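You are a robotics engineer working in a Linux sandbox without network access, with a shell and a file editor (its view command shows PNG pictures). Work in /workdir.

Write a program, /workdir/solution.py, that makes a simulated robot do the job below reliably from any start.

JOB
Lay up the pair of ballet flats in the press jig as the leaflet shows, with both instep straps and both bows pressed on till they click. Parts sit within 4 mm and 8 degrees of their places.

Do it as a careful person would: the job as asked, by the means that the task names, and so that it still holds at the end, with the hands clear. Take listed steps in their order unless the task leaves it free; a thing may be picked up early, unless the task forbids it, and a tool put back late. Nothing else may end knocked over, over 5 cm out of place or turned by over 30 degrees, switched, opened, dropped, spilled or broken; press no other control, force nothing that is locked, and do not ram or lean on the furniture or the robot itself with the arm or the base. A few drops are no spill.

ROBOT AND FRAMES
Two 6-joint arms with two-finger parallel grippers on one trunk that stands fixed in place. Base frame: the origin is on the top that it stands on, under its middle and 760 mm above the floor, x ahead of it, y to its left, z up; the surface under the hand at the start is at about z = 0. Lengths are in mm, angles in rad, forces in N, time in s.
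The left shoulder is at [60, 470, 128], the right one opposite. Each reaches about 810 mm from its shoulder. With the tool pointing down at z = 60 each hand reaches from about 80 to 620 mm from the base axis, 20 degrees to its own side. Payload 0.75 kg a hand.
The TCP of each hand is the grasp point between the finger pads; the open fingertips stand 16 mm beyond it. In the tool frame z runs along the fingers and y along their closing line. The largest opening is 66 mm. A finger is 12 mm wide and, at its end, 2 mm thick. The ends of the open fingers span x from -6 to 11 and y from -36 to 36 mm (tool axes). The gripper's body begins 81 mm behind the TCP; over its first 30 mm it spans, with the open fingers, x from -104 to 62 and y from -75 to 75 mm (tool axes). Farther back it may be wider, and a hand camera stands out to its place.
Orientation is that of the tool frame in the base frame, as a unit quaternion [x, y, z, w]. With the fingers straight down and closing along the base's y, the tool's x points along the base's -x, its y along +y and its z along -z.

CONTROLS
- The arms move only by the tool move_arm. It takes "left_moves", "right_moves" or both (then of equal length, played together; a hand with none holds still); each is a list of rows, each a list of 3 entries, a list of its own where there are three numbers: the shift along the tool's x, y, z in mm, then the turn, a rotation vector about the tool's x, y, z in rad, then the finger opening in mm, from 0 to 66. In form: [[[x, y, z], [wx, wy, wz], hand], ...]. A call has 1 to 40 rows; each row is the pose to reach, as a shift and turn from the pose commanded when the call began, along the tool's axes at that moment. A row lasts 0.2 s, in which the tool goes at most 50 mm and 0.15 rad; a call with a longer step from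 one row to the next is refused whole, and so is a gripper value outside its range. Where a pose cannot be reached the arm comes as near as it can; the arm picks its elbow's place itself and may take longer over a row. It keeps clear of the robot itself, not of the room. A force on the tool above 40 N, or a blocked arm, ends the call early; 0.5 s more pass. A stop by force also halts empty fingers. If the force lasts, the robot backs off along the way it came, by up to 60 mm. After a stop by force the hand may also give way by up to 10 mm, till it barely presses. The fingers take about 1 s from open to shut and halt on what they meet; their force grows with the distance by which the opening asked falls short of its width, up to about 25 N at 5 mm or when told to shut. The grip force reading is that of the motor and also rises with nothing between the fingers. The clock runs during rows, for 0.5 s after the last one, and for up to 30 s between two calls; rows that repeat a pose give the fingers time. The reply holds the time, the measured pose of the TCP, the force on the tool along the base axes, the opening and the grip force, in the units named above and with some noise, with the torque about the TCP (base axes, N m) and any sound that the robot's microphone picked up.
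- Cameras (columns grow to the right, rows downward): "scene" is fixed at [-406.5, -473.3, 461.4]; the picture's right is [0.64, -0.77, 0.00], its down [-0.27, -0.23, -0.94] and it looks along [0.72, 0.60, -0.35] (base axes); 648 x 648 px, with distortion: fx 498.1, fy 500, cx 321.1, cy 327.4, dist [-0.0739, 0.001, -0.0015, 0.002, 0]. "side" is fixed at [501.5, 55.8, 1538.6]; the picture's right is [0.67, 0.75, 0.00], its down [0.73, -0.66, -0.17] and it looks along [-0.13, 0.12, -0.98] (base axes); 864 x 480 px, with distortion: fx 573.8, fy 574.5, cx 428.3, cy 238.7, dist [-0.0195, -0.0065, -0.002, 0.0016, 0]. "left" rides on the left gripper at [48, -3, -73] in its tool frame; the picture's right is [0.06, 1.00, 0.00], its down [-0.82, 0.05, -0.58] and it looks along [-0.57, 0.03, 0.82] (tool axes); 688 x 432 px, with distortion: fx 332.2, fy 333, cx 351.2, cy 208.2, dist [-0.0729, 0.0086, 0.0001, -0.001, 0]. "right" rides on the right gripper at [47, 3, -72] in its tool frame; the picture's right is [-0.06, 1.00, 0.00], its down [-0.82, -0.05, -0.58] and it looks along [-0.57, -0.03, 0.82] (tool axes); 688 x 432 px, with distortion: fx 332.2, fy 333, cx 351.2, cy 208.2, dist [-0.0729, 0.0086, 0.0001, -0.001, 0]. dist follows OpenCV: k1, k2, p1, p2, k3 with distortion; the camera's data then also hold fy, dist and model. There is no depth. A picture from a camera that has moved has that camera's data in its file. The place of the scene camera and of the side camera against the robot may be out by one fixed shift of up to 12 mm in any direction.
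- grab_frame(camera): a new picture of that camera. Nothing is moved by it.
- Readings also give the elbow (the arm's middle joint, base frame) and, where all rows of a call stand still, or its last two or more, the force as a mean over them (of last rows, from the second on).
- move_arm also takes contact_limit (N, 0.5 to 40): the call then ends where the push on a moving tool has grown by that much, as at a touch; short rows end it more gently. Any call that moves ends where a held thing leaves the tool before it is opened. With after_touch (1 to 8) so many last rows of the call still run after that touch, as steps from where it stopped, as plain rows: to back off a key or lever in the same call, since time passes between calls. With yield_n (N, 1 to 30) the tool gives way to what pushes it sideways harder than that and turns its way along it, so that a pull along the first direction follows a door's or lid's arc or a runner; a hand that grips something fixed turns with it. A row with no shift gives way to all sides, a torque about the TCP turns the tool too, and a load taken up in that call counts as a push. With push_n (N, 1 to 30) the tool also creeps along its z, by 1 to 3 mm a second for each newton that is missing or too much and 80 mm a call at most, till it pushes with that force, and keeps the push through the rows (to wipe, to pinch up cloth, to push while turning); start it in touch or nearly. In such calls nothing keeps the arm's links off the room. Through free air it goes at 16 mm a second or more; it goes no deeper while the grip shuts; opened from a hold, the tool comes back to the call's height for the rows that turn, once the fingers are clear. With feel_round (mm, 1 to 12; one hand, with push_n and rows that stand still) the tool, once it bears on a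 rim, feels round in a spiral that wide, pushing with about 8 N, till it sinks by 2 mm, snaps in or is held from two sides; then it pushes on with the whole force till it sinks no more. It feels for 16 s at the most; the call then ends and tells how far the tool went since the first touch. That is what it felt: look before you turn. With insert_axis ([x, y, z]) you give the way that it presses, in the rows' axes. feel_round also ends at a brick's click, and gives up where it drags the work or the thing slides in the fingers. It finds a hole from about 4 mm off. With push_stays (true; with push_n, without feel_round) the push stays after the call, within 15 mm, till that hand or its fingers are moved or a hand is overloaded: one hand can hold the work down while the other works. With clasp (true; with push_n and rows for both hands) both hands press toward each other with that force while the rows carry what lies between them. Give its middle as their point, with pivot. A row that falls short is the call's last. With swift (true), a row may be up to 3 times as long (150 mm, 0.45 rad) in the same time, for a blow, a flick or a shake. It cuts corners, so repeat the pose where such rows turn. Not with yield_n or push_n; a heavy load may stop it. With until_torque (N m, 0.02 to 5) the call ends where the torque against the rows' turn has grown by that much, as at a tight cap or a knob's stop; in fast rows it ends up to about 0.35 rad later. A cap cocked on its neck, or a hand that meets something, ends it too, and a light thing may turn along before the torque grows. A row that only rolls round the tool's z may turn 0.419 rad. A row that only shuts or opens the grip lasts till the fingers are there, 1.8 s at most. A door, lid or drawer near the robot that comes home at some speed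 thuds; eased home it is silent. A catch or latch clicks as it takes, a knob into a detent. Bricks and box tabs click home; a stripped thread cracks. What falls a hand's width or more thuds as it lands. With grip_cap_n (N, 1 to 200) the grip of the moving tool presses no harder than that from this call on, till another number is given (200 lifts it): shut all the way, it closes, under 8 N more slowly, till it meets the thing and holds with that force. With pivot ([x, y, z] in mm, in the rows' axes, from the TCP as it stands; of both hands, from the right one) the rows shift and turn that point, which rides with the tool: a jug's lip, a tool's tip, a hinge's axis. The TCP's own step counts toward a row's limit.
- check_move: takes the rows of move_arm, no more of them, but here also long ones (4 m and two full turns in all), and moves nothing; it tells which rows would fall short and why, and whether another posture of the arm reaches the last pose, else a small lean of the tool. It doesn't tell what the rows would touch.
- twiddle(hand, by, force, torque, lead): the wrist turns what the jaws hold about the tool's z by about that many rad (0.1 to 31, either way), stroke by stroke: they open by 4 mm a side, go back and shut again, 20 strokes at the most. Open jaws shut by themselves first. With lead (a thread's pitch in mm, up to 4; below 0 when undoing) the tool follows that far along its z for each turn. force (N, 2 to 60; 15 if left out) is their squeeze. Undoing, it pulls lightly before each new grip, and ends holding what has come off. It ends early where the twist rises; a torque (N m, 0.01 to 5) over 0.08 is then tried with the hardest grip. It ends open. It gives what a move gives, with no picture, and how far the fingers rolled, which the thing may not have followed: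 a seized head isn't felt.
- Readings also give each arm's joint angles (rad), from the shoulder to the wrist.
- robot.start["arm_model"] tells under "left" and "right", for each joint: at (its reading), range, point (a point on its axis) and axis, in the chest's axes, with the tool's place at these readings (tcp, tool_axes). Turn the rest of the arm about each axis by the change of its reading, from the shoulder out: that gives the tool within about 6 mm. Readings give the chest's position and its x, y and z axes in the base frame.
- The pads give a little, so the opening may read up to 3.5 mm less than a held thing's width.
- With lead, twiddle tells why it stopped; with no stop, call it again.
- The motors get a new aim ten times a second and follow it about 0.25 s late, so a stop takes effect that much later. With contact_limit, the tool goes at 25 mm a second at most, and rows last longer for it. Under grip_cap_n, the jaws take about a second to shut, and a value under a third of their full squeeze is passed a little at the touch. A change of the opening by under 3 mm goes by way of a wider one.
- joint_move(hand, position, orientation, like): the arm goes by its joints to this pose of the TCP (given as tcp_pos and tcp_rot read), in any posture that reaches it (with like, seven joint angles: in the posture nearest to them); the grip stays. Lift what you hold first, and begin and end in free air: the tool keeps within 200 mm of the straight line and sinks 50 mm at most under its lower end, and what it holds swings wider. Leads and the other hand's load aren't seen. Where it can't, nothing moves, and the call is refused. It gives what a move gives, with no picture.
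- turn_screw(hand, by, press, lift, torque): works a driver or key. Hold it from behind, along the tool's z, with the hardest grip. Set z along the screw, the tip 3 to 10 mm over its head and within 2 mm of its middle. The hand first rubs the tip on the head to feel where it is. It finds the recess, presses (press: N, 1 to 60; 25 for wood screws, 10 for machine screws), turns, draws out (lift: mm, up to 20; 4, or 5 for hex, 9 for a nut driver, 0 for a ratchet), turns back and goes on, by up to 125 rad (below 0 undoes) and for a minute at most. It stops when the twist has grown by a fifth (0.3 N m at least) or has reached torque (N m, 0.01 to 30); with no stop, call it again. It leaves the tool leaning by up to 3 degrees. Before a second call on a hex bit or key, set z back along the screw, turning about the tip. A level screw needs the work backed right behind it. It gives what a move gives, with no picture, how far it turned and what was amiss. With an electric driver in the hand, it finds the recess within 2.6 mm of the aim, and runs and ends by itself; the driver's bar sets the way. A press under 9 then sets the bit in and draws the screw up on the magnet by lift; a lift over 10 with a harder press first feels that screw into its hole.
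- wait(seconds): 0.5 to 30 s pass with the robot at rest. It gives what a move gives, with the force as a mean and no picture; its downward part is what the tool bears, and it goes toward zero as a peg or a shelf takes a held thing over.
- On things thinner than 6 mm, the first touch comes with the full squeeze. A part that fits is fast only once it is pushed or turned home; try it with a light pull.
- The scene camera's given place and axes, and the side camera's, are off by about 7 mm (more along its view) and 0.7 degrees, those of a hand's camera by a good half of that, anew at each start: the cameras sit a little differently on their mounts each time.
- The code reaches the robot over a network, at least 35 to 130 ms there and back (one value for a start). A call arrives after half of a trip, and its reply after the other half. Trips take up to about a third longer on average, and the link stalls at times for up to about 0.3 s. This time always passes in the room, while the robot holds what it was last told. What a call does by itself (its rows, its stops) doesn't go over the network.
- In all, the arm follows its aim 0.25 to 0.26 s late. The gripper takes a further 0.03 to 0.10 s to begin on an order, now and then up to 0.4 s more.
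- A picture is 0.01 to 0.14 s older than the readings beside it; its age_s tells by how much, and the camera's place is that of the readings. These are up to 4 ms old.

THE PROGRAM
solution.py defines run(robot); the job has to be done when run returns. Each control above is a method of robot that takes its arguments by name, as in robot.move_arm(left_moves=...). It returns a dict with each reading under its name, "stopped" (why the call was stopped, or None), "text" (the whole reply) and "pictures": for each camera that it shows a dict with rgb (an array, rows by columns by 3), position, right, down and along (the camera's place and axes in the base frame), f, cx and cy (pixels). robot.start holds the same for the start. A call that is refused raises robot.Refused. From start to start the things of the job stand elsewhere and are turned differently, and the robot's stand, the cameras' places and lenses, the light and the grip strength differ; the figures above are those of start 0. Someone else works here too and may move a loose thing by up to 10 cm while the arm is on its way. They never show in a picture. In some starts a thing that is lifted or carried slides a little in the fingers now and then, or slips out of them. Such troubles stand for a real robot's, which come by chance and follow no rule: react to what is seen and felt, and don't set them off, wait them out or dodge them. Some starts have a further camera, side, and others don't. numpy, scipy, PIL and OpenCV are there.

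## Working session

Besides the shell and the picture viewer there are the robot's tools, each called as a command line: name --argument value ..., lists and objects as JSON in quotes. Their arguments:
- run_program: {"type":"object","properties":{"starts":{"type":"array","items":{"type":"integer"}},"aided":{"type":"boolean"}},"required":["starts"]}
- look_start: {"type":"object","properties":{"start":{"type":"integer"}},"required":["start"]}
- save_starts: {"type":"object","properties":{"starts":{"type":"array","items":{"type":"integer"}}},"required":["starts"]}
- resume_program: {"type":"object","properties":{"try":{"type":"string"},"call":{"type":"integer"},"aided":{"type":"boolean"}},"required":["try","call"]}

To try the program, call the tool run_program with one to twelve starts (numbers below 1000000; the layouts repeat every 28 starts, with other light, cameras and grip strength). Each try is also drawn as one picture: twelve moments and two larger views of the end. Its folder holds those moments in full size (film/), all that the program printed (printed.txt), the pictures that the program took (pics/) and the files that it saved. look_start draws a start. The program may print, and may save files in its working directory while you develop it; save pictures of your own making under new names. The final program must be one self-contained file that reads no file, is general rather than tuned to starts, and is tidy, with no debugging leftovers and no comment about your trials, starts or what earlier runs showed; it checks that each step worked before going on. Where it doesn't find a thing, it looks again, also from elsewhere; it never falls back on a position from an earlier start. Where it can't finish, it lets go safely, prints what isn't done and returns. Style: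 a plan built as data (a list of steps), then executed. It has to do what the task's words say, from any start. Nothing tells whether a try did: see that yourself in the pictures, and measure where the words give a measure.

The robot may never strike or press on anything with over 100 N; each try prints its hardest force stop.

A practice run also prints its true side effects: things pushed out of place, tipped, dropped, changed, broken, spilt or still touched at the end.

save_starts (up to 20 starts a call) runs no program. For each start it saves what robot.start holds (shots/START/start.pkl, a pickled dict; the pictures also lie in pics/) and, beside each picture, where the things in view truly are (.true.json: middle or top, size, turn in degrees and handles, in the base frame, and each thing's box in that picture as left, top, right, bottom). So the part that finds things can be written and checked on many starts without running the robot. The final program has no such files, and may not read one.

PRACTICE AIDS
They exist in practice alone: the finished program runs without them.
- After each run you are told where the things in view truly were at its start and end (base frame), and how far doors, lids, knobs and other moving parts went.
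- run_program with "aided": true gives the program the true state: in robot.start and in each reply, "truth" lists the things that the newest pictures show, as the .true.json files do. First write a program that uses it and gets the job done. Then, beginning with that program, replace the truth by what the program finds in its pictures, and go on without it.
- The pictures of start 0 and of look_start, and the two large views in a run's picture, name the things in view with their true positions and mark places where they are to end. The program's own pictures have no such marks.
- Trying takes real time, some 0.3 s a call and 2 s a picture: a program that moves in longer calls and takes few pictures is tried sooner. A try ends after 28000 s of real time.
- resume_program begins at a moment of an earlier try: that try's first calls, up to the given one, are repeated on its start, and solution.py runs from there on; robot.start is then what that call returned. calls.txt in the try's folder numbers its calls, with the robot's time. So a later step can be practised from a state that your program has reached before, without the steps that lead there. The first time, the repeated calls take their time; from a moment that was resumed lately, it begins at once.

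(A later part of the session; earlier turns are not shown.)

```bash
cd /workdir && cat src/j_arm.py src/k_grips.py
```

```text
# ---------------------------------------------------------------- moving an arm

FINGERTIP = np.array([3.0, 0.0, 15.7])
WIDE_OPEN = 66.0
RUN_UP = np.array([0.016, 0.02, 0.02, 0.03, 0.02, 0.03])


class Mishap(Exception):
    """A step did not go as it should, and may be tried again."""


def down(x, y, z, yaw=0.0, tilt=0.0):
    """A pose with the fingers downwards; the camera looks towards the yaw, and the tilt swings the tips that way."""
    return pose((x, y, z), rot_z(yaw) @ rot_y(-tilt) @ TOOL_DOWN)


def raised(T, by):
    return pose(T[:3, 3] + [0, 0, by], T[:3, :3])


class Arm:
    """One arm. Its joints stick and lag, so exact poses are always approached the same way, from above."""

    def __init__(self, robot, world, hand):
        self.robot, self.world, self.hand = robot, world, hand
        self.load, self.parked, self.clicks = None, False, 0
        self.read(robot.start)
        self.given_mount = inv(self.reading) @ given_pose(robot.start["pictures"][hand])
        self.command, self.lag = self.q, np.array([0, 0.004, 0.002, 0.003, 0.003, 0.002])

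    def read(self, reply):
        rotation = Rotation.from_quat(reply[self.hand + "_tcp_rot"]).as_matrix()
        self.reading = pose(reply[self.hand + "_tcp_pos"], rotation)
        self.q = inverse(self.hand, self.reading)
        self.width = reply[self.hand + "_gripper_width"]
        self.push = reply[self.hand + "_wrist_force"][2]
        self.clicks += "click" in reply["text"].lower()

    @property
    def tool(self):
        return self.world.tool(self.hand, self.q)

    def joints(self, T):
        q = self.world.joints(self.hand, T)
        if joint_room(q) < -0.02:
            raise Mishap(f"a pose is out of the {self.hand} arm's reach")
        return q

    def set_opening(self, opening):
        row = [[0, 0, 0], [0, 0, 0], float(np.clip(opening, 0, WIDE_OPEN))]
        self.read(self.robot.move_arm(**{self.hand + "_moves": [row]}))

    def send(self, q):
        T = forward(self.hand, q)
        try:
            reply = self.robot.joint_move(hand=self.hand, position=T[:3, 3].tolist(), like=np.insert(q, 2, 0).tolist(),
                                          orientation=Rotation.from_matrix(T[:3, :3]).as_quat().tolist())
        except self.robot.Refused as refusal:
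            raise Mishap(f"a move was refused ({refusal})") from None
        self.read(reply)
        self.command, self.parked = q, False
        if reply["stopped"]:
            self.command = self.q
            raise Mishap(f"a move was stopped ({reply['stopped']})")

    def within_reach(self, T, radius=None):
        """The joint readings for a pose in free air, drawn towards the middle of the arm's range as far as need be."""
        out = T[:2, 3] - shoulder(self.hand)[:2]
        distance = np.linalg.norm(out)
        for r in np.linspace(min(distance, radius or distance), 300, 30):
            q = self.world.joints(self.hand, pose([*(T[:2, 3] + out * (r / distance - 1)), T[2, 3]], T[:3, :3]))
            if q is not None:
                q[5] = np.clip(q[5], JOINT_LOW[5] + 0.01, JOINT_HIGH[5] - 0.01)
                if joint_room(q) > 0:
                    return q
        return None

    def room_on_way(self, start, end):
        """For postures along a move by the joints: by how much each keeps clear of everything."""
        balls = finger_balls(WIDE_OPEN if self.load is None else self.width)
        if self.load:
            balls = np.vstack([balls, load_balls(self.load, self.load.pose)])
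        things = [thing for thing in self.world.things if not thing.holder]
        postures = np.linspace(start, end, 2 + int(np.abs(end - start).max() / 0.07))
        return np.array([min(room_for_arm(self.world, self.hand, q, balls) + 10,
                             room_among(things, placed(self.world.tool(self.hand, q), balls))) for q in postures])

    def way_is_clear(self, start, end, margin=22.0):
        room = self.room_on_way(start, end)
        ramp = np.arange(len(room)) * 5.0 - 3
        return (room >= np.minimum(margin, np.minimum(room[0] + ramp, room[-1] + ramp[::-1]))).all()

    def travel(self, goal):
        """Goes to these joint readings by the lowest way that is clear."""
        start = self.q
        if self.way_is_clear(start, goal):
            return self.send(goal)
        ends = [self.world.tool(self.hand, q) for q in (start, goal)]
        for height, radius in ((100, None), (130, None), (170, None), (150, 380), (230, 380), (300, 300), (340, 240)):
            first, last = (self.within_reach(raised(T, max(height - T[2, 3], 0)), radius) for T in ends)
            if first is None or last is None:
                continue
            for way in ([last], [first], [first, last]):
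                if all(self.way_is_clear(a, b) for a, b in zip([start] + way, way + [goal])):
                    for q in way + [goal]:
                        self.send(q)
                    return None
        raise Mishap(f"the {self.hand} arm finds no clear way")

    def go_near(self, T):
        goal = self.within_reach(T)
        if goal is None:
            raise Mishap(f"a pose is out of the {self.hand} arm's reach")
        self.travel(goal)

    def approach(self, T, from_afar=False):
        """Comes down to a pose with a short run-up in every joint, and learns by how much the joints lag there."""
        q = self.joints(T)
        back = np.linalg.solve(jacobian(self.hand, q), np.r_[T[2, :3], 0, 0, 0]) * 25
        back[[0, 3, 5]] = 0
        back = np.clip(np.where(back < 0, -1, 1) * np.maximum(np.abs(back), RUN_UP), -0.15, 0.15)
        (self.travel if from_afar else self.send)(q + back - self.lag)
        self.send(q - self.lag)
        self.read(self.robot.wait(seconds=0.8))
        self.lag += (1.0 if from_afar else 0.7) * (self.q - self.command - self.lag)

    def lower(self, T, tolerance=None):
        """Goes straight down to a pose; with a tolerance, again till its height is met that well."""
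        extra = 0.0
        for _ in range(4):
            self.send(self.joints(raised(T, extra)) - self.lag)
            miss = self.tool[2, 3] - T[2, 3]
            if tolerance is None or abs(miss) < tolerance:
                break
            extra = np.clip(extra - 0.8 * miss, -4, 4)
            self.rise(12)

    def rise(self, by):
        """Goes straight up, asking for as much more as the joints' friction swallows."""
        goal = self.within_reach(raised(self.world.tool(self.hand, self.command + self.lag), by + 12))
        if goal is None:
            raise Mishap(f"the {self.hand} arm cannot rise")
        self.send(goal - self.lag)

    def park(self):
        if not self.parked:
            self.go_near(down(260, 470 * SIDE[self.hand], 300))
            self.parked = True


# ---------------------------------------------------------------- where parts go and how they are held

# For each kind: what it lies on, its place there for the left shoe, and the height below which no fingertip can go.
Seat = collections.namedtuple("Seat", "base x y z stop")
SEATS = {
    "heel": Seat("jig", NEST[0] - 70, NEST[1], PLATE_TOP, RIM_TOP + 0.5),
    "sole": Seat("jig", NEST[0], NEST[1], 18.0, PAD_TOP),
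    "shank": Seat("sole", -18.9, -0.3, 3.2, SOLE_FLOOR),
    "cushion": Seat("sole", 41.1, -0.4, 3.2, SOLE_FLOOR),
    "insole": Seat("sole", 0, 0, SOLE_FLOOR, 12.9),
    "gel": Seat("insole", -67.4, 0, 0, 2.7),
    "upper": Seat("sole", 0, 0, 9.3, 14),
    "strap": Seat("upper", -12, 1.7, 18.3, 18.3),
    "bow": Seat("upper", 50.9, -2.2, 31.4, 28),
}

# Where the fingertips go on a left part, the turn of their closing line from its y, and the width that they meet.
# The first grip of each kind serves for laying it in; the others only for fetching it from an awkward place.
Grip = collections.namedtuple("Grip", "x y z turn width")
GRIPS = {
    "heel": [Grip(7, 0, 1.8, 0, 45.6), Grip(0, 0, 1.0, np.pi / 2, 49.6)],
    "sole": [Grip(-25, 1.8, 3.0, 0.03, 50.4)],
    "shank": [Grip(0, 0, -1.5, 0, 11.4), Grip(0, 0, -2, np.pi / 2, 54)],
    "cushion": [Grip(0, 0, -1.6, 0, 33.6), Grip(0, 0, -2, np.pi / 2, 41.9)],
    "insole": [Grip(-25, 1.8, -2.2, 0.03, 43.1)],
    "gel": [Grip(0, 0, 0.3, 0, 23.1), Grip(0, 0, 0, np.pi / 2, 28.9)],
    "upper": [Grip(-30, 1.4, 10.0, 0.02, 42.0)],
    "strap": [Grip(0, 0, 4.0, 0, 54.8), Grip(0, 0, 24, np.pi / 2, 11.8)],
    "bow": [Grip(0, 0, 1.5, 0, 36.3)],
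}
TILTS = np.radians([0, 8, -8, 16, -16, 26, -26])
Hold = collections.namedtuple("Hold", "cost arm grip tool")


def seat_on(base, kind, side):
    seat = SEATS[kind]
    return base.pose @ flat(seat.x, seat.y * side, seat.z)


def tool_on_part(thing, grip, flip, tilt):
    """The tool's pose in the part's frame."""
    lowest = max(grip.z, 0.2 - thing.pose[2, 3]) + 5 * abs(np.sin(tilt))
    return down(grip.x, grip.y * thing.side, lowest, grip.turn * thing.side + flip, tilt) @ pose(-FINGERTIP)


def holds_of(arm, thing, grips):
    """The ways in which an arm could take hold of a thing where it lies, each with a cost."""
    holds = []
    for grip in grips:
        for flip in (0, np.pi):
            for tilt in TILTS:
                tool = tool_on_part(thing, grip, flip, tilt)
                cost = 6 * abs(tilt) + pose_cost(arm, thing, thing.pose @ tool, grip.width + 12)
                if cost < np.inf:
                    holds.append(Hold(cost, arm, grip, tool))
    return holds


def pose_cost(arm, thing, T, opening, among_things=True):
    """How awkward a pose of the tool is: near the end of the arm's range, or close to other things."""
    world, hand = arm.world, arm.hand
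    q, above = world.joints(hand, T), world.joints(hand, raised(T, 40))
    if min(joint_room(q), joint_room(above)) < 0.03:
        return np.inf
    fingers = finger_balls(min(opening, WIDE_OPEN))
    room = min(room_for_arm(world, hand, posture, fingers) for posture in (q, above))
    if room < 4:
        return np.inf
    cost = (max(30 - room, 0) / 12) ** 2 + max(1.0 - q[2], 0) * 2 + max(q[2] - 2.5, 0) * 2
    if among_things:
        balls = placed(T, np.vstack([fingers, BODY_BALLS]))
        for other in world.things:
            if other is not thing and other.kind != "tray" and gap(other.pose, T) < 250:
                cost += max(2 - (thing_distance(other, balls[:, :3]) - balls[:, 3]).min(), 0) / 4
    return cost


def turned_ways(kind):
    return [flat(0, 0, 0, turn) for turn in ((0, np.pi) if kind in SAME_TURNED_ROUND else (0,))]


def best_transfer(arms, thing, target, grips):
    """The cheapest hold with which one of the arms can bring a thing to a target, and the target's turn for it."""
    options = []
    for arm in arms:
        for hold in holds_of(arm, thing, grips):
            for turn in turned_ways(thing.kind):
                T = target @ turn @ hold.tool
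                looking_back = (inv(target) @ T)[0, 0] > 0
                cost = hold.cost + pose_cost(arm, thing, T, hold.grip.width + 12, False) + 0.8 * looking_back
                if cost < np.inf:
                    options.append((hold._replace(cost=cost), turn))
    return min(options, key=lambda option: option[0].cost, default=None)


def misfit(thing, T, target):
    """For a thing at T: how far its corners lie from their places in plan, and how high above them."""
    corners = carry(inv(target) @ T, load_balls(thing, np.eye(4))[:, :3]) - load_balls(thing, np.eye(4))[:, :3]
    return np.linalg.norm(corners[:, :2], axis=1).max(), corners[:, 2].max()


def best_relay(arms, thing, target):
    """A free spot on the bench to which one arm can bring a thing, and from which one can bring it to its target."""
    world, grip = arms[0].world, GRIPS[thing.kind][0]
    others = [other for other in world.things if other is not thing]
    fetchers = [arm for arm in arms if holds_of(arm, thing, GRIPS[thing.kind])]
    layers = [arm for arm in arms if pose_cost(arm, thing, target @ tool_on_part(thing, grip, 0, 0), 0, False) < np.inf]
    if not fetchers or not layers:
        raise Mishap(f"the {thing.kind} is out of reach")
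    users = [arm for arm in fetchers if arm in layers][:1] or [fetchers[0], layers[0]]
    spots = []
    for x in range(70, 451, 20):
        for y in range(-600, 601, 20):
            distances = [np.hypot(*(shoulder(arm.hand)[:2] - (x, y))) for arm in users]
            if 220 < min(distances) and max(distances) < 570:
                for yaw in np.radians([0, 90, 180, 270]):
                    spot = flat(x, y, 0, yaw) @ flat(-grip.x, 0)
                    balls = placed(spot, np.vstack([load_balls(thing, np.eye(4)), placed(
                        tool_on_part(thing, grip, 0, 0), finger_balls(grip.width + 12))]))
                    room = min(room_in_cell(world, users[0].hand, balls),
                               min((thing_distance(other, balls[:, :3]) - balls[:, 3]).min() for other in others))
                    if room > 6:
                        spots.append((max(45 - room, 0) / 10 + max(distances) / 60, spot))
    options = []
    for cost, spot in sorted(spots, key=lambda entry: entry[0])[:24]:
        first = best_transfer(users[:1], thing, spot, GRIPS[thing.kind])
        with world.supposing():
            thing.pose = spot
            second = best_transfer(users[-1:], thing, target, [grip])
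        if first and second:
            options.append((cost + first[0].cost + second[0].cost, spot, *first))
    if not options:
        raise Mishap(f"there is no free spot at which to hand the {thing.kind} over")
    return min(options, key=lambda option: option[0])[1:]
```

```bash
cd /workdir && cat src/l_worker.py src/z_plan.py; cat mk.py devwrap.py lg.sh ov.py rp.py ed.py
```

```text
# ---------------------------------------------------------------- the work

HOVER = 15.0
NUDGED = spread(0.3, 0.1, 0.002, 0.003)
SLID = spread(2.5, 1.5, 0.04, 0.04)
SHIFTED = spread(7, 1, 0.02, 0.15)


class Worker:
    def __init__(self, robot):
        self.robot, self.world, self.dice = robot, World(), np.random.default_rng(1)
        self.arms = {hand: Arm(robot, self.world, hand) for hand in HANDS}
        self.casts, self.laid = {}, {}

    def known(self, kind):
        return [thing for thing in self.world.things if thing.kind == kind and thing not in self.laid.values()]

    def use(self, arm):
        """Gets the other arm out of the way."""
        for other in self.arms.values():
            if other is not arm:
                other.park()
        return arm

    # ------------------------------------------------------------ looking

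    def snap(self, arm):
        return self.robot.grab_frame(camera=arm.hand)["pictures"][arm.hand]

    def sight_of(self, arm, picture, opening):
        q = inverse(arm.hand, picture.given_pose @ inv(arm.given_mount))
        return Sight(self.world, arm.hand, q, picture, opening, self.dice)

    def look(self, arm, but=()):
        """Takes a picture, and with the known things in it makes sure of where the hand is."""
        sight = self.sight_of(arm, Picture(self.snap(arm), self.casts[arm.hand]), arm.width)
        arm.q = sight.q
        sight.follow_all(but)
        return sight

    def look_round(self, arm):
        """Takes pictures all round an arm's base and of the middle of the bench, and finds the camera's mount."""
        side, shots = SIDE[arm.hand], []
        views = [down(*shoulder(arm.hand)[:2] + 190 * np.array([np.cos(b), np.sin(b)]), 325, b, -0.21)
                 for b in np.radians([-35, -70, -105, 0, 35, 70, 105]) * side]
        views[3:3] = [down(230, 130 * side, 200, -0.44 * side), down(310, 190 * side, 170, -1.4 * side)]
        for T in views:
            arm.go_near(T)
            shots.append((self.snap(arm), arm.width))
        arm.set_opening(30)
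        shots.append((self.snap(arm), arm.width))
        arm.set_opening(WIDE_OPEN)
        self.casts[arm.hand] = cast = np.median([unit(Picture.bench_colour(data["rgb"])) for data, _ in shots], 0)
        pictures = [(Picture(data, cast), opening) for data, opening in shots]
        fingers = [(pictures[k][0], Marks.of_fingers(pictures[k][1])) for k in (5, -1)]
        self.world.mounts[arm.hand], _ = fit_mount(fingers, arm.given_mount)
        return [self.sight_of(arm, *entry) for entry in pictures[:-1]]

    def survey(self):
        for arm in self.arms.values():
            arm.rise(max(290 - arm.tool[2, 3], 10))
            arm.park()
        take_stock([sight for arm in self.arms.values() for sight in self.look_round(self.use(arm))])
        for kind in ("jig", "leaflet"):
            self.find(kind, 1)

    def view_of(self, arm, point, height):
        out = point[:2] - shoulder(arm.hand)[:2]
        distance = np.linalg.norm(out)
        r = np.clip(distance - 0.3 * height + 25, 170, 640 - 0.65 * height)
        tilt = np.clip(np.arctan2(distance - r + 48, height + 73) - 0.32, -0.3, 0.3)
        return down(*shoulder(arm.hand)[:2] + out * r / distance, height, np.arctan2(out[1], out[0]), tilt)

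    def nearest_arm(self, point):
        return self.arms["left" if point[1] > 0 else "right"]

    def search_views(self, side, around):
        """Ever more views of the bench: first round a place where a thing was, then of all that the arms can reach."""
        if around is not None:
            arm = self.nearest_arm(around)
            yield arm, self.view_of(arm, around, 240)
            for angle in np.arange(4) * np.pi / 2:
                yield arm, self.view_of(arm, around + 85 * np.array([np.cos(angle), np.sin(angle), 0]), 170)
        for hand in HANDS[::side]:
            for radius, bearings in ((500, range(-100, 61, 20)), (270, range(105, -106, -35))):
                for b in np.radians(bearings) * SIDE[hand]:
                    point = shoulder(hand) + radius * np.array([np.cos(b), np.sin(b), 0])
                    yield self.arms[hand], self.view_of(self.arms[hand], point, 180)

    def loose_one(self, kind, side):
        things = [thing for thing in self.known(kind) if thing.side == side or kind not in HANDED]
        return max(things, key=lambda thing: thing.pose[1, 3] * side, default=None)

    def find(self, kind, side, around=None):
        """A thing of this kind that is not laid yet; where none is known, it is searched for."""
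        views = self.search_views(side, around)
        before = self.known(kind) if around is not None else []
        while self.loose_one(kind, side) is None or self.known(kind) == before:
            arm, T = next(views, (None, None))
            if arm is None:
                break
            with contextlib.suppress(Mishap):
                self.use(arm).go_near(T)
                sight = self.look(arm)
                discover([sight], kind) or discover([sight], kind, astray=True)
        if self.loose_one(kind, side) is None:
            raise Mishap(f"no {kind} is to be seen")
        return self.loose_one(kind, side)

    def inspect(self, arm, thing, T, *doubts):
        """Looks at a thing from above the tool's pose T, and drawn back so that all of it shows."""
        size = np.ptp(thing.points[:, 0])
        arm.go_near(raised(T, 45 + 0.3 * size) @ pose((10 + 0.25 * size, 0, 0)))
        sight = self.look(arm, [thing])
        return sight.follow(thing, *doubts)

    def lose(self, thing):
        """Drops a thing from the map and searches for it round where it was."""
        around = thing.pose[:3, 3]
        self.world.forget(thing)
        self.find(thing.kind, thing.side if thing.kind in HANDED else int(np.sign(around[1]) or 1), around)
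        raise Mishap(f"the {thing.kind} was not where it had been")

    # ------------------------------------------------------------ picking up and putting down

    def pick(self, thing, hold):
        arm, grip = self.use(hold.arm), hold.grip
        if not self.inspect(arm, thing, thing.pose @ hold.tool, SLID, SHIFTED):
            self.lose(thing)
        over = max(thing.points[:, 2].max() - grip.z, 0) + HOVER - 3
        arm.approach(raised(thing.pose @ hold.tool, over), from_afar=True)
        if not self.look(arm, [thing]).follow(thing, SLID):
            self.lose(thing)
        for _ in range(4):
            if misfit(thing, arm.tool @ inv(hold.tool), thing.pose)[0] < 1.2:
                break
            arm.approach(raised(thing.pose @ hold.tool, over))
        arm.set_opening(grip.width + 12)
        arm.lower(raised(thing.pose @ hold.tool, 0.8), tolerance=0.7)
        arm.set_opening(0)
        if not -4.5 < arm.width - grip.width < 2.5:
            self.world.loosen(thing, SLID)
            raise Mishap(f"the fingers closed to {arm.width:.0f} mm on the {thing.kind}")
        self.world.take(arm.hand, arm.q, thing)
        arm.load, arm.held_width = thing, arm.width
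        self.centre_between_fingers(thing, hold)
        arm.rise(35)

    def centre_between_fingers(self, thing, hold):
        across = int(hold.grip.turn > 1)
        squeezed, held = spread(0.4, 0.3, 0.015, 0.05), spread(50, 50, 1, 0.015)
        squeezed[1 - across], held[1 - across], held[3 + across] = 2.0, 0.4, 0.02
        self.world.loosen(thing, squeezed)
        self.world.pin(thing, inv(hold.tool), held)

    def check_load(self, arm):
        if arm.width < arm.held_width - 4:
            raise Mishap(f"the {arm.load.kind} slipped out of the fingers")

    def look_with_load(self, arm):
        self.check_load(arm)
        if not self.look(arm).follow(arm.load, SLID, SHIFTED):
            raise Mishap(f"the {arm.load.kind} does not show in the fingers")

    def put(self, arm, target, floor):
        """Brings the load onto a target and down till it, or the fingertips at the height floor, can go no lower."""
        thing = arm.load

        def goal():
            T = target() @ inv(thing.pose)
            tips = carry(T, FINGERTIP + [[-5, 0, 0], [5, 0, 0]])
            return raised(T, max(floor() - tips[:, 2].min(), 0))

        def miss():
            return misfit(thing, arm.tool @ thing.pose, target())[0]

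        arm.go_near(raised(goal(), 70) @ pose((25, 0, 0)))
        self.look_with_load(arm)
        arm.approach(raised(goal(), HOVER), from_afar=True)
        for attempt in range(3):
            self.look_with_load(arm)
            for turn in range(6):
                if miss() < 0.45 + 0.06 * turn:
                    break
                arm.approach(raised(goal(), HOVER))
            arm.lower(goal())
            self.check_load(arm)
            self.look(arm).follow(thing)
            if miss() < 1.2 + 0.3 * attempt:
                return
            arm.rise(HOVER)
            arm.approach(raised(goal(), HOVER))
        raise Mishap(f"the {thing.kind} does not come to its place")

    def release(self, arm):
        thing, arm.load = arm.load, None
        if thing:
            self.world.leave(arm.hand, arm.q, thing)
        arm.set_opening(arm.width + 10)
        arm.rise(30)
        arm.set_opening(WIDE_OPEN)

    def press_home(self, arm):
        """Presses the load down, a little harder each time, till it clicks."""
        start, clicks = self.world.tool(arm.hand, arm.command + arm.lag), arm.clicks
        for depth in (3, 6, 9, 12, 15, 18):
            arm.lower(raised(start, -depth))
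            if arm.clicks > clicks:
                break
        arm.lower(raised(start, 3))
        return arm.clicks > clicks

    def settle_in_map(self, thing, T):
        """Moves a thing that was let go down to where it should have come to rest."""
        thing.pose = raised(thing.pose, T[2, 3] - thing.pose[2, 3])
        self.world.loosen(thing, spread(0.8, 0.6, 0.02, 0.02))

    def relay(self, thing, target):
        """Sets a thing down on a free spot from which an arm can bring it to its target."""
        spot, hold, turn = best_relay(list(self.arms.values()), thing, target)
        self.pick(thing, hold)
        self.put(hold.arm, lambda: spot @ turn, lambda: 0.3)
        self.release(hold.arm)
        self.settle_in_map(thing, spot)

    def lay(self, kind, side):
        seat = SEATS[kind]
        base = self.laid.get((seat.base, side)) or self.find(seat.base, side)
        thing = self.find(kind, side)
        choice = best_transfer(self.arms.values(), thing, seat_on(base, kind, side), GRIPS[kind][:1])
        if choice is None:
            self.relay(thing, seat_on(base, kind, side))
            choice = best_transfer(self.arms.values(), thing, seat_on(base, kind, side), GRIPS[kind][:1])
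        (hold, turn), arm = choice, choice[0].arm

        def target():
            return seat_on(base, kind, side) @ turn

        self.pick(thing, hold)
        self.put(arm, target, lambda: target()[2, 3] - seat.z + seat.stop + 0.5)
        if kind in ("strap", "bow"):
            print("click", self.press_home(arm))
        self.release(arm)
        self.settle_in_map(thing, target())
        self.laid[kind, side] = thing
        seen = self.inspect(arm, thing, target() @ hold.tool, SLID)
        print("laid", kind, side, seen, misfit(thing, thing.pose, target()), pose_step(inv(target()) @ thing.pose))
        for covered in {"sole": ["heel"], "insole": ["shank", "cushion"]}.get(kind, []):
            self.laid.get((covered, side), thing).covered = True
        thing.covered = False

    def recover(self):
        for arm in self.arms.values():
            if not arm.parked:
                with contextlib.suppress(Mishap):
                    self.release(arm)


# ---------------------------------------------------------------- the plan

PLAN = [(kind, side) for kind in ("heel", "sole", "shank", "cushion", "insole", "gel", "upper", "strap", "bow")
        for side in (1, -1)]


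def do_step(worker, kind, side):
    for _ in range(3):
        try:
            worker.lay(kind, side)
            return True
        except Mishap as mishap:
            print(f"{kind}: {mishap}")
            worker.recover()
    return False


def run(robot):
    worker = Worker(robot)
    worker.survey()
    for kind, side in PLAN:
        if not do_step(worker, kind, side):
            print("not done:", kind, side)
            break
    for arm in worker.arms.values():
        arm.park()
import sys,glob
src=''.join(open(f).read() for f in sorted(glob.glob('/workdir/src/*.py')))
if sys.argv[1]=='final': open('/workdir/solution.py','w').write(src)
else:
    res=eval(sys.argv[2]) if len(sys.argv)>2 else None
    open('/workdir/solution.py','w').write(src+f'\nSTEPS={int(sys.argv[1])}\nRESUME={res!r}\n'+open('/workdir/devwrap.py').read())


# ================= dev only
import pickle, time, os, sys, traceback
np.set_printoptions(precision=2, suppress=True, linewidth=220)
NAMES = {'low heel': 'heel', 'steel shank': 'shank', 'forefoot cushion': 'cushion', 'gel heel pad': 'gel', 'instep strap': 'strap', 'white bow': 'bow'}
class Spy:
    def __init__(s, robot):
        s.robot, s.start, s.Refused, s.log, s.n, s.truth, s.sight, s.npic = robot, robot.start, robot.Refused, [], 0, None, None, 0
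        s.worker = None
    def __getattr__(s, name):
        if name.startswith('__'): raise AttributeError(name)
        def call(**kw):
            s.flush()
            s.n += 1
            try: r = getattr(s.robot, name)(**kw)
            except s.Refused as e:
                s.log.append((name, kw, str(e))); print('   REFUSED', s.n, name, e); raise
            if r.get('truth'): s.truth = r['truth']
            c = dict(r)
            if name == 'grab_frame':
                s.npic += 1
                c['pictures'] = {k: dict(v, rgb=cv2.imencode('.jpg', v['rgb'][..., ::-1], [1, 97, cv2.IMWRITE_JPEG_SAMPLING_FACTOR, cv2.IMWRITE_JPEG_SAMPLING_FACTOR_444])[1]) for k, v in r['pictures'].items()}
            else:
                extra = [l for l in r['text'].split('\n') if not l.startswith(('left_', 'right_', 'chest', 'clock', 'left joints', 'right joints', 'truth', 'stops so far'))]
                if extra or r['stopped']: print('   !!', s.n, name, r['stopped'], extra)
            s.log.append((name, kw, c))
            return r
        return call
    def flush(s):
        if s.sight is not None:
            S, n, tag = s.sight; s.sight = None
            print(f'   pic{n} c{s.n} {tag} ' + ' '.join(f"{t.kind}{'*' if t is S.load else ''}:{f.quality:.2f}/{f.count}/{f.surprise:.0f}/{f.jump:.0f}" for t, f in S.fits.items()))
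            if DRAW: cv2.imwrite(f'o{n:03d}.jpg', overlay_of(S, f'{n} {tag}'), [1, 90])
def overlay_of(S, txt):
    im = np.ascontiguousarray(np.clip(S.picture.rgb[..., ::-1], 0, 255).astype(np.uint8))
    for t, f in S.fits.items():
        if f.count:
            for u in S.picture.pixels(carry(f.pose, f.marks.points))[::2]:
                cv2.circle(im, (int(u[0] * 8), int(u[1] * 8)), 5, (0, 255, 255) if t is S.load else (0, 255, 0), -1, cv2.LINE_AA, 3)
    im = cv2.rotate(im, cv2.ROTATE_180); cv2.putText(im, txt, (5, 20), 0, 0.6, (0, 255, 255), 2); return im
DRAW = True
VERBOSE = True
_look, _send, _lay, _open = Worker.look, Arm.send, Worker.lay, Arm.set_opening
def look(self, arm, *a, **k):
    S = _look(self, arm, *a, **k); S.load = arm.load; self.robot.sight = (S, self.robot.npic, sys._getframe(1).f_code.co_name + '<' + sys._getframe(2).f_code.co_name); return S
def send(self, q):
    try: _send(self, q)
    finally:
        if VERBOSE and sys._getframe(1).f_code.co_name in ('lower', 'press_home', 'nudge'):
            T = self.tool; want = self.world.tool(self.hand, q + self.lag)
            print(f'     c{self.robot.n} {self.hand[0]} {sys._getframe(1).f_code.co_name:8s} tip', carry(T, FINGERTIP).round(1), 'off', (T[:3, 3] - want[:3, 3]).round(1), 'lag', ((self.q - q) * 1000).round().astype(int), f'F{self.push:.0f} w{self.width:.1f}')
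def opening(self, w):
    T0 = self.tool; _open(self, w)
    if VERBOSE: print(f'     c{self.robot.n} open {w:.0f} -> {self.width:.1f} moved', (self.tool[:3, 3] - T0[:3, 3]).round(1), f'F{self.push:.0f}')
_appr = Arm.approach
def approach(self, T, *a, **k):
    _appr(self, T, *a, **k)
    if VERBOSE: print(f'     c{self.robot.n} approach off', (self.tool[:3, 3] - T[:3, 3]).round(1), 'yaw %.1f' % (1000 * wrap(heading(self.tool) - heading(T))), 'lag', (self.lag * 1000).round().astype(int))
Worker.look, Arm.send, Arm.set_opening, Arm.approach = look, send, opening, approach
def true_things(truth):
    out = []
    for t in truth or []:
        n = t['name']; k = NAMES.get(n) or n.split()[-1]
        out.append((k, t))
    return out
def show_truth(w, kind, side):
    t = w.laid.get((kind, side))
    if t is None or not w.robot.truth: return
    c = [e for k, e in true_things(w.robot.truth) if k == kind]
    if c:
        e = min(c, key=lambda e: np.hypot(*(np.array(e['centre'][:2]) - t.pose[:2, 3])))
        print('   TRUE', kind, e['centre'], 'yaw', e['yaw'], 'tilt', e.get('tilt'), e.get('foot_top_z'), 'est', t.pose[:3, 3].round(1), '%.1f %.1f' % (np.degrees(heading(t.pose)), np.degrees(lean(t.pose))))
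def dump(w):
    spy = w.robot
    w.robot = None
    for a in w.arms.values(): a.robot = None
    b = {'worker': {k: v for k, v in w.__dict__.items() if k not in ('world', 'arms', 'laid')},
         'world': {k: v for k, v in w.world.__dict__.items() if k != 'things'}, 'things': [t.__dict__ for t in w.world.things],
         'laid': {k: w.world.things.index(t) for k, t in w.laid.items() if t in w.world.things},
         'arms': {h: {k: v for k, v in a.__dict__.items() if k not in ('world', 'load')} for h, a in w.arms.items()}, 'n': spy.n, 'npic': spy.npic}
    b = pickle.dumps(b)
    w.robot = spy
    for a in w.arms.values(): a.robot = spy
    return b
def restore(w, b):
    b = pickle.loads(b); spy = w.robot
    w.__dict__.update(b['worker']); w.world.__dict__.update(b['world']); w.world.things = []
    for d in b['things']:
        t = Thing(d['kind'], d['side'], d['pose']); t.__dict__.update(d); w.world.things.append(t)
    w.laid = {k: w.world.things[i] for k, i in b['laid'].items()}
    for h, a in w.arms.items(): a.__dict__.update(b['arms'][h]); a.robot = spy
    w.robot = spy; spy.n, spy.npic = b['n'], b['npic']
def run(robot):
    spy = Spy(robot); w = Worker(spy); snaps = {}; t0 = time.time(); plan = PLAN[:STEPS]
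    try:
        if RESUME:
            restore(w, pickle.load(open(f'/workdir/runs/{RESUME[0]}/snaps.pkl', 'rb'))[RESUME[1]]); plan = plan[PLAN.index(RESUME[1]):]
            spy.log = [None] * spy.n
        else:
            w.survey()
            print('STOCK', *[f'{t.kind}({t.pose[0,3]:.0f},{t.pose[1,3]:.0f})q{t.quality:.2f}' for t in w.world.things])
        for kind, side in plan:
            spy.flush(); snaps[kind, side] = dump(w)
            print(f'STEP {kind} {side} call {spy.n} real {time.time() - t0:.0f} cpu {time.process_time():.0f}')
            ok = do_step(w, kind, side); spy.flush(); show_truth(w, kind, side)
            if not ok:
                print('not done', kind, side)
                if kind in ('sole', 'upper'): break
        for arm in w.arms.values(): arm.park()
        print(f'END call {spy.n} real {time.time() - t0:.0f} cpu {time.process_time():.0f}')
    except Exception:
        print(traceback.format_exc())
    finally:
        spy.flush()
        pickle.dump(snaps, open('snaps.pkl', 'wb'))
        pickle.dump(dict(start=dict(robot.start, pictures={h: dict(robot.start['pictures'][h], rgb=None) for h in HANDS if h in robot.start['pictures']}), log=spy.log), open('calls.pkl', 'wb'))
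_print = print
_out = open('log.txt', 'w', buffering=1)
def print(*a, **k): _print(*a, **k, file=_out)
# lg.sh run from-pattern lines
f=$(ls -d runs/$1* | tail -1)/log.txt
awk -v p="$2" '$0~p{f=1} f' $f | sed -e 's/look_with_load/lwl/; s/np.float64//g; s/the commanded pose is now the measured one//g' | cut -c1-${4:-190} | head -${3:-80}
import sys,cv2,glob
from sheet import sheet
run=glob.glob('runs/'+sys.argv[1]+'*')[-1];idx=eval(sys.argv[2]);cols=int(sys.argv[3]) if len(sys.argv)>3 else 2;sc=float(sys.argv[4]) if len(sys.argv)>4 else 1
crop=eval(sys.argv[5]) if len(sys.argv)>5 else None
ims=[cv2.imread(f'{run}/o{i:03d}.jpg') for i in idx];ims=[i for i in ims if i is not None]
if crop: ims=[i[crop[1]:crop[3],crop[0]:crop[2]] for i in ims]
sheet(ims,cols,'v/a.png',sc)
# offline replay of a dev run
import glob,pickle,sys,time,os,builtins
_src=''.join(open(f).read() for f in sorted(glob.glob('/workdir/src/*.py')))
_dev=open('/workdir/devwrap.py').read().split('_print = print')[0]
open('/workdir/_all.py','w').write(_src+'\n'+_dev)
exec(compile(_src+'\n'+_dev,'/workdir/_all.py','exec'))
from sheet import sheet
DRAW=False;VERBOSE=False
def rundir(name): return sorted(glob.glob(f'/workdir/runs/{name}*'))[-1]
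def decode(r):
    r=dict(r)
    if r.get('pictures'): r['pictures']={k:dict(v,rgb=np.ascontiguousarray(cv2.imdecode(v['rgb'],1)[...,::-1])) for k,v in r['pictures'].items()}
    return r
class Done(BaseException): pass
class Fake:
    class Refused(Exception): pass
    def __init__(s,C,n=0): s.start=C['start'];s.log=C['log'];s.i=n
    def __getattr__(s,name):
        if name.startswith('__'): raise AttributeError(name)
        def call(**kw):
            if s.i>=len(s.log): raise Done
            if s.log[s.i][0]!=name:
                if name=='grab_frame':
                    while s.log[s.i][0]!=name: s.i+=1
                else: return s.last
            nm,k,r=s.log[s.i];s.i+=1
            if isinstance(r,str): raise s.Refused(r)
            if name!='grab_frame': s.last=r
            return decode(r)
        return call
def state(name,step):
    d=rundir(name);C=pickle.load(open(d+'/calls.pkl','rb'));S=pickle.load(open(d+'/snaps.pkl','rb'))
    f=Fake(C);spy=Spy(f);w=Worker(spy);restore(w,S[step]);f.i=spy.n;return w,C
def sights_of(w,C,calls=None):
    """all pictures of a run as sights: {picture number: (sight, call index, truth)}"""
    out={};n=0;last=C['start']
    for i,e in enumerate(C['log']):
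        if e is None: continue
        nm,kw,r=e
        if isinstance(r,str): continue
        if nm=='grab_frame':
            n+=1
            if calls is None or n in calls:
                h=kw['camera'];S=w.sight_of(w.arms[h],Picture(decode(r)['pictures'][h],w.casts[h]),last[h+'_gripper_width']);S.truth=r.get('truth');S.call=i+1;out[n]=S
        else: last=r
    return out
def zoom(S,things,box,k=4,wire=False,rot=True):
    x0,y0,x1,y1=box;W,H=S.picture.size
    im=np.clip(S.picture.rgb[...,::-1],0,255).astype(np.uint8)[::-1,::-1][y0:y1,x0:x1]
    im=cv2.resize(((im/255.)**.7*255).astype(np.uint8),None,fx=k,fy=k,interpolation=cv2.INTER_CUBIC)
    def px(p): return ((np.array([W-1,H-1])-S.picture.pixels(p)-[x0,y0])+.5)*k-.5
    for t in things:
        T=S.expected(t)
        m=Marks.in_sight(S.picture,t.meshes,T,S.others(t),most=600)
        for u in px(carry(T,m.points)): cv2.circle(im,(int(u[0]*8),int(u[1]*8)),9,(0,255,0),-1,cv2.LINE_AA,3)
    return im
def sub(f,a,b):
    s=open(f).read();assert s.count(a)==1,(f,a,s.count(a));open(f,'w').write(s.replace(a,b))
```

```bash
cd /workdir && cat ba.py bv.py collect.py raw.py; ls -la ba; diff <(sed 's/§//g' parts_t.py) parts_new.py | grep '^>' | cut -c1-200
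```

```text
# shape refinement: every number marked in parts_t.py is fitted to the edges in many pictures
import re,sys,glob,pickle,time
from rp import *
import rp
TEXT=open('/workdir/parts_t.py').read();PAT=r'§(-?\d+\.\d+)'
P0=np.array([float(v) for v in re.findall(PAT,TEXT)]);LINE=[TEXT[:m.start()].count('\n') for m in re.finditer(PAT,TEXT)]
def text_of(P,mark='',d=1):
    it=iter(P);return re.sub(PAT,lambda m:mark+('%.*f'%(d,next(it))).replace('-0.0','0.0' if d==1 else '-0.0'),TEXT)
it=iter(range(len(P0)));CODE=compile(re.sub(PAT,lambda m:f'_P[{next(it)}]',TEXT),'t','exec')
class Lite:
    def __init__(s,points,faces,material,back=None,marks=True): s.points=np.asarray(points,float);s.faces=np.asarray(faces);s.material=material;s.back=back;s.marks=marks
KINDS=['jig','tray','heel','sole','shank','cushion','insole','gel','upper','strap','bow']
def build(P,kinds=KINDS,lite=False):
    g=dict(rp.__dict__,_P=P);old=rp.Mesh
    if lite: rp.Mesh=g['Mesh']=Lite
    try: exec(CODE,g);return {k:g['BUILDERS'][k]() for k in kinds}
    finally: rp.Mesh=old
def derivs(P):
    V0={k:np.vstack([m.points for m in ms]) for k,ms in build(P,lite=True).items()};D={k:{} for k in KINDS}
    for j in range(len(P)):
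        Q=P.copy();Q[j]+=0.02
        for k,ms in build(Q,['sole','insole','upper'] if j<44 else ['upper'] if j<176 else KINDS,True).items():
            d=(np.vstack([m.points for m in ms])-V0[k])/0.02
            if np.abs(d).max()>1e-5: D[k][j]=d
    return {k:(np.array(list(d)),np.array(list(d.values()),np.float32)) for k,d in D.items()}
def locate(meshes,pts):
    base=np.cumsum([0]+[len(m.points) for m in meshes]);V=np.vstack([m.points for m in meshes]);E=np.vstack([m.edges+b for m,b in zip(meshes,base) if m.marks])
    a,d=V[E[:,0]],V[E[:,1]]-V[E[:,0]];dd=(d*d).sum(1)+1e-9
    t=np.clip((pts@d.T-(a*d).sum(1))/dd,0,1);r=(pts**2).sum(1)[:,None]-2*pts@a.T+(a*a).sum(1)-2*t*(pts@d.T-(a*d).sum(1))+t*t*dd
    k=r.argmin(1);return E[k],t[np.arange(len(k)),k]
def load(pat='ba/*.pkl'):
    R=[r for f in sorted(glob.glob(pat)) for r in pickle.load(open(f,'rb'))]
    for r in R:
        for i in r['items']: i['T0']=i['T'].copy();i['use']=i['kind'] in KINDS and i['q']>0.68*LOOKS[i['kind']].quality and i['n']>25 and i['sur']<20 and not i['covered']
    return R
def picture_of(r):
    p=Picture(dict(r['data'],rgb=np.ascontiguousarray(cv2.imdecode(r['data']['rgb'],1)[...,::-1])),r['cast']);p.hide_fingers(r['mount'],r['opening']);return p
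def both(M): return {(k,s):ms if s>0 else [mirrored(m) for m in ms] for k,ms in dict(M,leaflet=meshes_of('leaflet')).items() for s in (1,-1)}
def work(args):
    R,P,D,reach,kinds=args;M=both(build(P));N=len(P);H=np.zeros((N,N));g=np.zeros(N);stats={};store=[]
    for ri,r in enumerate(R):
        if not any(i['use'] and i['kind'] in kinds for i in r['items']): continue
        pic=picture_of(r);pcs=[pieces_of(M[i['kind'],i['side']],i['T']) for i in r['items']]
        for n,i in enumerate(r['items']):
            if not i['use'] or i['kind'] not in kinds: continue
            ms=M[i['kind'],i['side']];T=i['T'];m=Marks.in_sight(pic,ms,T,[p for k,ps in enumerate(pcs) if k!=n for p in ps],most=500)
            if len(m.points)<15: continue
            S=m.slopes(pic,T);off,w=m.edges(pic,T,reach);dist=carry(T,m.points)[:,2]
            prior=np.diag((spread(2,2,.04,.02) if i['held'] else spread(.6,.3,.004,.008))**-2.)*4;before=pose_step(inv(i['T0'])@T)
            step,rob=settle_on_edges(S,off,w,prior,before,0.6*reach)
            ed,t=locate(ms,m.points);idx,dV=D[i['kind']];dp=(dV[:,ed[:,0]]*(1-t)[:,None]+dV[:,ed[:,1]]*t[:,None])*[1,i['side'],1]
            J=(dp*S[:,:3]).sum(2).T;rob=rob*np.minimum(1,(dist/110)**2)
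            A=np.linalg.inv(S.T@(S*rob[:,None])+prior);B=J.T@(S*rob[:,None]);b=S.T@(rob*off)-prior@before
            H[np.ix_(idx,idx)]+=J.T@(J*rob[:,None])-B@A@B.T;g[idx]+=J.T@(rob*off)-B@A@b
            store.append((ri,n,A@b,A@B.T,idx));left=off-S@step
            stats.setdefault((i['kind'],i['held']),[]).append(np.mean(np.minimum(w/0.4,1)*np.exp(-0.5*(left/0.9)**2)))
    return H,g,stats,store
def adjust(R,P,reach,kinds=KINDS,sd=0.6):
    import multiprocessing as mp
    D=derivs(P);halves=[R[::2],R[1::2]]
    with mp.Pool(2) as pool: out=pool.map(work,[(h,P,D,reach,kinds) for h in halves])
    H=sum(o[0] for o in out);g=sum(o[1] for o in out);W=np.eye(len(P))*10/sd**2;H=H+W;g=g+W@(P0-P)
    for a,c,lam in((0,2,10),(44,3,30),(110,3,30)):
        Dm=np.kron(np.roll(np.eye(22),1,0)+np.roll(np.eye(22),-1,0)-2*np.eye(22),np.eye(c));A=lam*Dm.T@Dm;sl=slice(a,a+22*c);H[sl,sl]+=A;g[sl]+=A@(P0-P)[sl]
    x=np.linalg.solve(H,g);st={}
    for h,o in zip(halves,out):
        for ri,n,s,K,idx in o[3]: h[ri]['items'][n]['T']=h[ri]['items'][n]['T']@step_pose(s-K@x[idx])
        for k,v in o[2].items(): st.setdefault(k,[]).extend(v)
    print(reach,'step %.2f'%np.abs(x).max(),' '.join(f"{k[0]}{'*'*k[1]}:{np.mean(v):.2f}" for k,v in sorted(st.items())),flush=True)
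    return P+x
def view(r,P,box=None,k=3,kinds=KINDS):
    M=both(build(P));pic=picture_of(r);W,H=pic.size;x0,y0,x1,y1=box or (0,0,W,H);pcs=[pieces_of(M[i['kind'],i['side']],i['T']) for i in r['items']]
    im=np.clip(pic.rgb[...,::-1],0,255).astype(np.uint8)[::-1,::-1][y0:y1,x0:x1];im=cv2.resize(((im/255.)**.7*255).astype(np.uint8),None,fx=k,fy=k,interpolation=cv2.INTER_CUBIC)
    for n,i in enumerate(r['items']):
        if i['kind'] in kinds:
            m=Marks.in_sight(pic,M[i['kind'],i['side']],i['T'],[p for kk,ps in enumerate(pcs) if kk!=n for p in ps],most=900)
            if not len(m.points): continue
            off,w=m.edges(pic,i['T'],3);ok=np.minimum(w/0.4,1)*np.exp(-0.5*(off/0.9)**2)
            for u,o in zip(((np.array([W-1,H-1])-pic.pixels(carry(i['T'],m.points))-[x0,y0])+.5)*k-.5,ok): cv2.circle(im,(int(u[0]*8),int(u[1]*8)),12,(0,255,0) if o>.5 else (0,0,255),-1,cv2.LINE_AA,3)
    cv2.putText(im,f"{r['run'][-2:]}:{r['n']}",(5,20),0,.6,(0,255,255),2);return im
if __name__=='__main__':
    R=load(sys.argv[1]);P=P0.copy();print(len(R),len(P))
    for reach in eval(sys.argv[2]): P=adjust(R,P,reach)
    pickle.dump((P,[[i['T'] for i in r['items']] for r in R]),open('ba_out.pkl','wb'));open('parts_new.py','w').write(text_of(P,'§'))
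from ba import *
R=load(sys.argv[1]);P,Ts=pickle.load(open('ba_out.pkl','rb'))
for r,ts in zip(R,Ts):
    for i,T in zip(r['items'],ts): i['T']=T
if len(sys.argv)==2:
    for r in R:
        for i in r['items']:
            if i['held'] and i['kind'] in('strap','bow','upper'): print(r['run'][-2:],r['n'],i['kind'],round(i['q'],2),end='; ')
else:
    ims=[view([r for r in R if r['run'].endswith(str(s)) and r['n']==n][0],P,b,float(sys.argv[4])/(b[2]-b[0])) for s,n,b in eval(sys.argv[2])]
    H=max(i.shape[0] for i in ims);W=max(i.shape[1] for i in ims);sheet([np.pad(i,((0,H-i.shape[0]),(0,W-i.shape[1]),(0,0))) for i in ims],int(sys.argv[3]),'v/a.png',1)
# collect.py runs... : replays dev runs and stores each picture with the poses of the things in it
from rp import *
def record(S,run,n,data):
    items=[]
    for t in S.things:
        if S.share_shown(t)>0.02:
            f=S.fits.get(t);items.append(dict(kind=t.kind,side=t.side,T=S.expected(t),q=f.quality if f else 0,n=f.count if f else 0,held=bool(t.holder),sur=getattr(f,'surprise',99),covered=t.covered))
    return dict(run=run,n=n,data=data,cast=None,mount=S.world.mounts[S.hand],opening=S.opening,items=items,camera=S.camera)
_i=Sight.__init__
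def init(s,world,hand,q,picture,opening,dice): _i(s,world,hand,q,picture,opening,dice);s.opening=opening
Sight.__init__=init
for run in sys.argv[1:]:
    out={};d=rundir(run);snaps=pickle.load(open(d+'/snaps.pkl','rb'));C=pickle.load(open(d+'/calls.pkl','rb'))
    raw=[list(e[2]['pictures'].values())[0] for e in C['log'] if e and e[0]=='grab_frame']
    steps=list(snaps)
    for step,nxt in zip(steps,steps[1:]+[None]):
        f=Fake(C);spy=Spy(f);w=Worker(spy);restore(w,snaps[step]);f.i=spy.n
        if nxt: f.log=f.log[:pickle.loads(snaps[nxt])['n']]
        def flush(s=spy,w=w):
            if s.sight is not None:
                S,n,tag=s.sight;s.sight=None;out[n]=record(S,run,n,raw[n-1]);out[n]['cast']=w.casts[S.hand];out[n]['tag']=tag
        spy.flush=flush
        _l=Worker.settle_in_map
        try:
            import io,contextlib as cl
            with cl.redirect_stdout(io.StringIO()): w.lay(*step)
        except (Mishap,Done,IndexError) as e: print(run,step,repr(e))
        flush()
    pickle.dump(list(out.values()),open(f'ba/{run}.pkl','wb'));print(run,len(out))
# raw.py run "[(pic,(x0,y0,x1,y1)),...]" cols k
import sys,pickle,glob,cv2,numpy as np
from sheet import sheet
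def pics(run):
    C=pickle.load(open(sorted(glob.glob('runs/'+run+'*'))[-1]+'/calls.pkl','rb'));out={};n=0
    for e in C['log']:
        if e and e[0]=='grab_frame' and not isinstance(e[2],str): n+=1;out[n]=list(e[2]['pictures'].values())[0]['rgb']
    return out
if __name__=='__main__':
    ims=[];cache={}
    for run,n,b in eval(sys.argv[1]):
        if run not in cache: cache[run]=pics(run)
        im=cv2.imdecode(cache[run][n],1)[::-1,::-1]
        if b: im=im[b[1]:b[3],b[0]:b[2]]
        k=float(sys.argv[3])/im.shape[1]
        im=cv2.resize(((im/255.)**.65*255).astype(np.uint8),None,fx=k,fy=k,interpolation=cv2.INTER_CUBIC);cv2.putText(im,f'{run[-2:]}:{n}',(5,20),0,.6,(0,255,255),2);ims.append(im)
    H=max(i.shape[0] for i in ims);ims=[np.pad(i,((0,H-i.shape[0]),(0,0),(0,0))) for i in ims]
    sheet(ims,int(sys.argv[2]),'v/a.png',1)
total 30204
drwxr-xr-x  2 agent agent     4096 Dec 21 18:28 .
drwxr-xr-x 10 agent agent     4096 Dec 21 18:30 ..
-rw-r--r--  1 agent agent 10792251 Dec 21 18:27 013_start29.pkl
-rw-r--r--  1 agent agent  8498962 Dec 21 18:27 013_start30.pkl
-rw-r--r--  1 agent agent  1240584 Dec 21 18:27 013_start31.pkl
-rw-r--r--  1 agent agent 10383737 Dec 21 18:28 013_start32.pkl
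> LAST = [(§94.5, §-7.4), (§93.2, §2.4), (§84.8, §13.9), (§70.5, §23.0), (§55.4, §28.5), (§38.2, §31.0), (§19.8, §29.6), (§-5.3, §25.2),
>         (§-39.7, §22.7), (§-69.3, §21.9), (§-87.7, §16.1), (§-94.9, §0.0), (§-87.8, §-16.0), (§-68.9, §-21.6), (§-39.8, §-20.1),
>         (§-15.5, §-19.5), (§5.6, §-23.1), (§25.5, §-28.8), (§45.6, §-31.9), (§63.5, §-29.5), (§79.0, §-24.4), (§90.6, §-15.9)]
> UPPER_BULGE = [(§94.5, §-7.4, §21.1), (§92.5, §2.0, §22.0), (§83.7, §12.6, §23.4), (§69.4, §20.8, §24.7), (§54.6, §25.7, §25.8),
>                (§38.0, §28.8, §26.2), (§20.1, §27.5, §25.3), (§-4.9, §23.3, §24.1), (§-39.9, §21.4, §24.5), (§-69.8, §21.6, §26.7),
>                (§-86.3, §17.4, §28.2), (§-95.5, §0.0, §28.5), (§-86.4, §-17.3, §28.0), (§-69.9, §-21.5, §26.0), (§-40.0, §-20.2, §23.3),
>                (§-14.9, §-20.1, §22.3), (§5.2, §-23.6, §22.6), (§25.2, §-28.9, §23.1), (§46.1, §-31.7, §23.0), (§63.4, §-29.3, §22.5),
>                (§79.1, §-24.4, §21.7), (§90.8, §-15.9, §21.0)]
> TOPLINE = [(§38.6, §-1.0, §28.5), (§37.7, §3.9, §28.4), (§34.2, §10.0, §28.0), (§27.9, §14.9, §27.4), (§20.2, §17.7, §27.2),
>            (§10.0, §19.6, §27.5), (§-4.0, §20.0, §28.8), (§-19.9, §19.3, §30.7), (§-44.8, §18.9, §34.5), (§-70.7, §18.8, §39.9),
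>            (§-86.6, §15.4, §43.0), (§-95.0, §-0.1, §44.0), (§-86.4, §-15.2, §43.2), (§-70.9, §-19.2, §39.5), (§-45.1, §-18.2, §34.2),
>            (§-25.1, §-17.1, §31.2), (§-8.0, §-17.8, §29.7), (§5.9, §-18.7, §29.4), (§17.9, §-18.8, §28.8), (§27.6, §-16.3, §28.7),
>            (§34.0, §-11.8, §28.5), (§37.9, §-5.8, §28.5)]
> PLATE_TOP, RIM_TOP, PAD_TOP, TRAY_TOP, PEDESTAL_TOP = §10.0, §14.7, §17.3, §5.1, 15.0
> POCKET_FLOOR, SOLE_FLOOR, SOLE_TOP, INSOLE_TOP, LEDGE_TOP, STUD_TOP = §3.0, §6.5, §13.3, §2.4, §18.7, §31.5
> HEEL_X, SHANK_X, CUSHION_X, GEL_X = §-73.4, §-18.9, §41.2, §-67.4
> LEDGES, STUD = (§-11.9, §1.6), (§51.0, §-2.3)
>     meshes = [slab(rounded(§226.5, §198.1, 1, §-1.8, steps=2), 0, PLATE_TOP, "plate", §0.5)]
>         inner = d_shape(§51.6, §47.8, §4.1, HEEL_X, y)
>         rim = outset(inner, ((§4.4, PLATE_TOP), (§4.2, RIM_TOP), (§1.4, RIM_TOP), (0, PLATE_TOP)))
>         meshes += [slab(rounded(§123.9, §55.2, 1.5, §25.5, y, 2), PLATE_TOP, PAD_TOP, "rubber", §0.4),
>     last, inside = smooth(LAST), §0.5
>     wall = outset(last, ((§3.5, 0), (§3.8, 2), (§3.9, SOLE_TOP - 1), (§3.2, SOLE_TOP), (§2.4, SOLE_TOP), (inside, SOLE_FLOOR)))
>     pockets = [circle(§3.7, §-78.9, steps=8), circle(§3.7, §-60.9, steps=8), rounded(§55.9, §13.5, §1.4, SHANK_X, §-0.2, 2),
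>                rounded(§44.0, §36.0, §3.7, CUSHION_X, §-0.4)]
>     return [slab(smooth(LAST), 0, INSOLE_TOP, "insole", §-0.3), patch(rounded(§30.7, §24.8, §4.4, GEL_X), INSOLE_TOP, "window")]
>     foot, hem = outset(last, ((§0.1, 0), (§-1.7, 0)))
>     tube = [(§0.9 * np.cos(a), top[:, 2] + §1.5 * np.sin(a)) for a in np.linspace(-0.5, 1.5, 7) * np.pi]
>     pin = outset(circle(§1.9, *STUD), ((0, STUD_TOP), (0, STUD_TOP + §2.1), (-1, STUD_TOP + §3.2)))
>             slab(circle(§5.4, *STUD, 16), §28.9, STUD_TOP, "gold", §0.4)] + [
>         slab(rounded(§13.5, 7, 0.5, LEDGES[0], LEDGES[1] + y * §24.9, 2), §15.6, LEDGE_TOP, "gold", §0.3) for y in (1, -1)]
>     half = np.array([(§27.3, 0), (§27.3, §5.0), (§27.4, §10.4), (§26.8, §14.6), (§24.9, §18.8), (§21.7, §22.5), (§17.2, §25.5), (§12.0, §27.8),
>                      (§6.1, §29.1)])
>     outer = np.vstack([half, [(0, §29.6)], half[::-1] * [-1, 1]])
>     inner = outer + §2.4 * unit(np.gradient(outer, axis=0))[:, ::-1] * [-1, 1]
>     x = §5.9
>     half = np.array([(§2.9, §5.1), (§8.8, §15.5), (§7.4, §17.9)])
>     plan = np.vstack([half, [(0, §18.8)], half[::-1] * [-1, 1]])
>     wing = loft(outset(plan, ((§-0.9, 0), (0, §1.1), (0, §7.0), (§-1.6, §9.1))), "ribbon")
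>     knot = outset(circle(§5.2, steps=16), ((§-0.4, 0), (0, 1), (0, §7.8), (§-0.9, §9.0), (§-1.8, §9.8)))
>     "tray": lambda: [slab(rounded(§189.6, §134.6, 0.5, steps=2), 0, TRAY_TOP, "wood")],
>     "heel": lambda: [slab(d_shape(§49.9, §46.0, §3.2), 0, §7.6, "heel", §0.4)],
>     "shank": lambda: [slab(rounded(§53.9, §11.4, 0.5, steps=2), 0, §1.0, "steel")],
>     "cushion": lambda: [slab(rounded(§41.5, §33.7, §3.7, steps=4), 0, §3.8, "cushion", §0.6)],
>     "gel": lambda: [slab(rounded(§29.0, §23.1, §5.0, steps=4), 0, §5.7, "gel", §0.8)],
```

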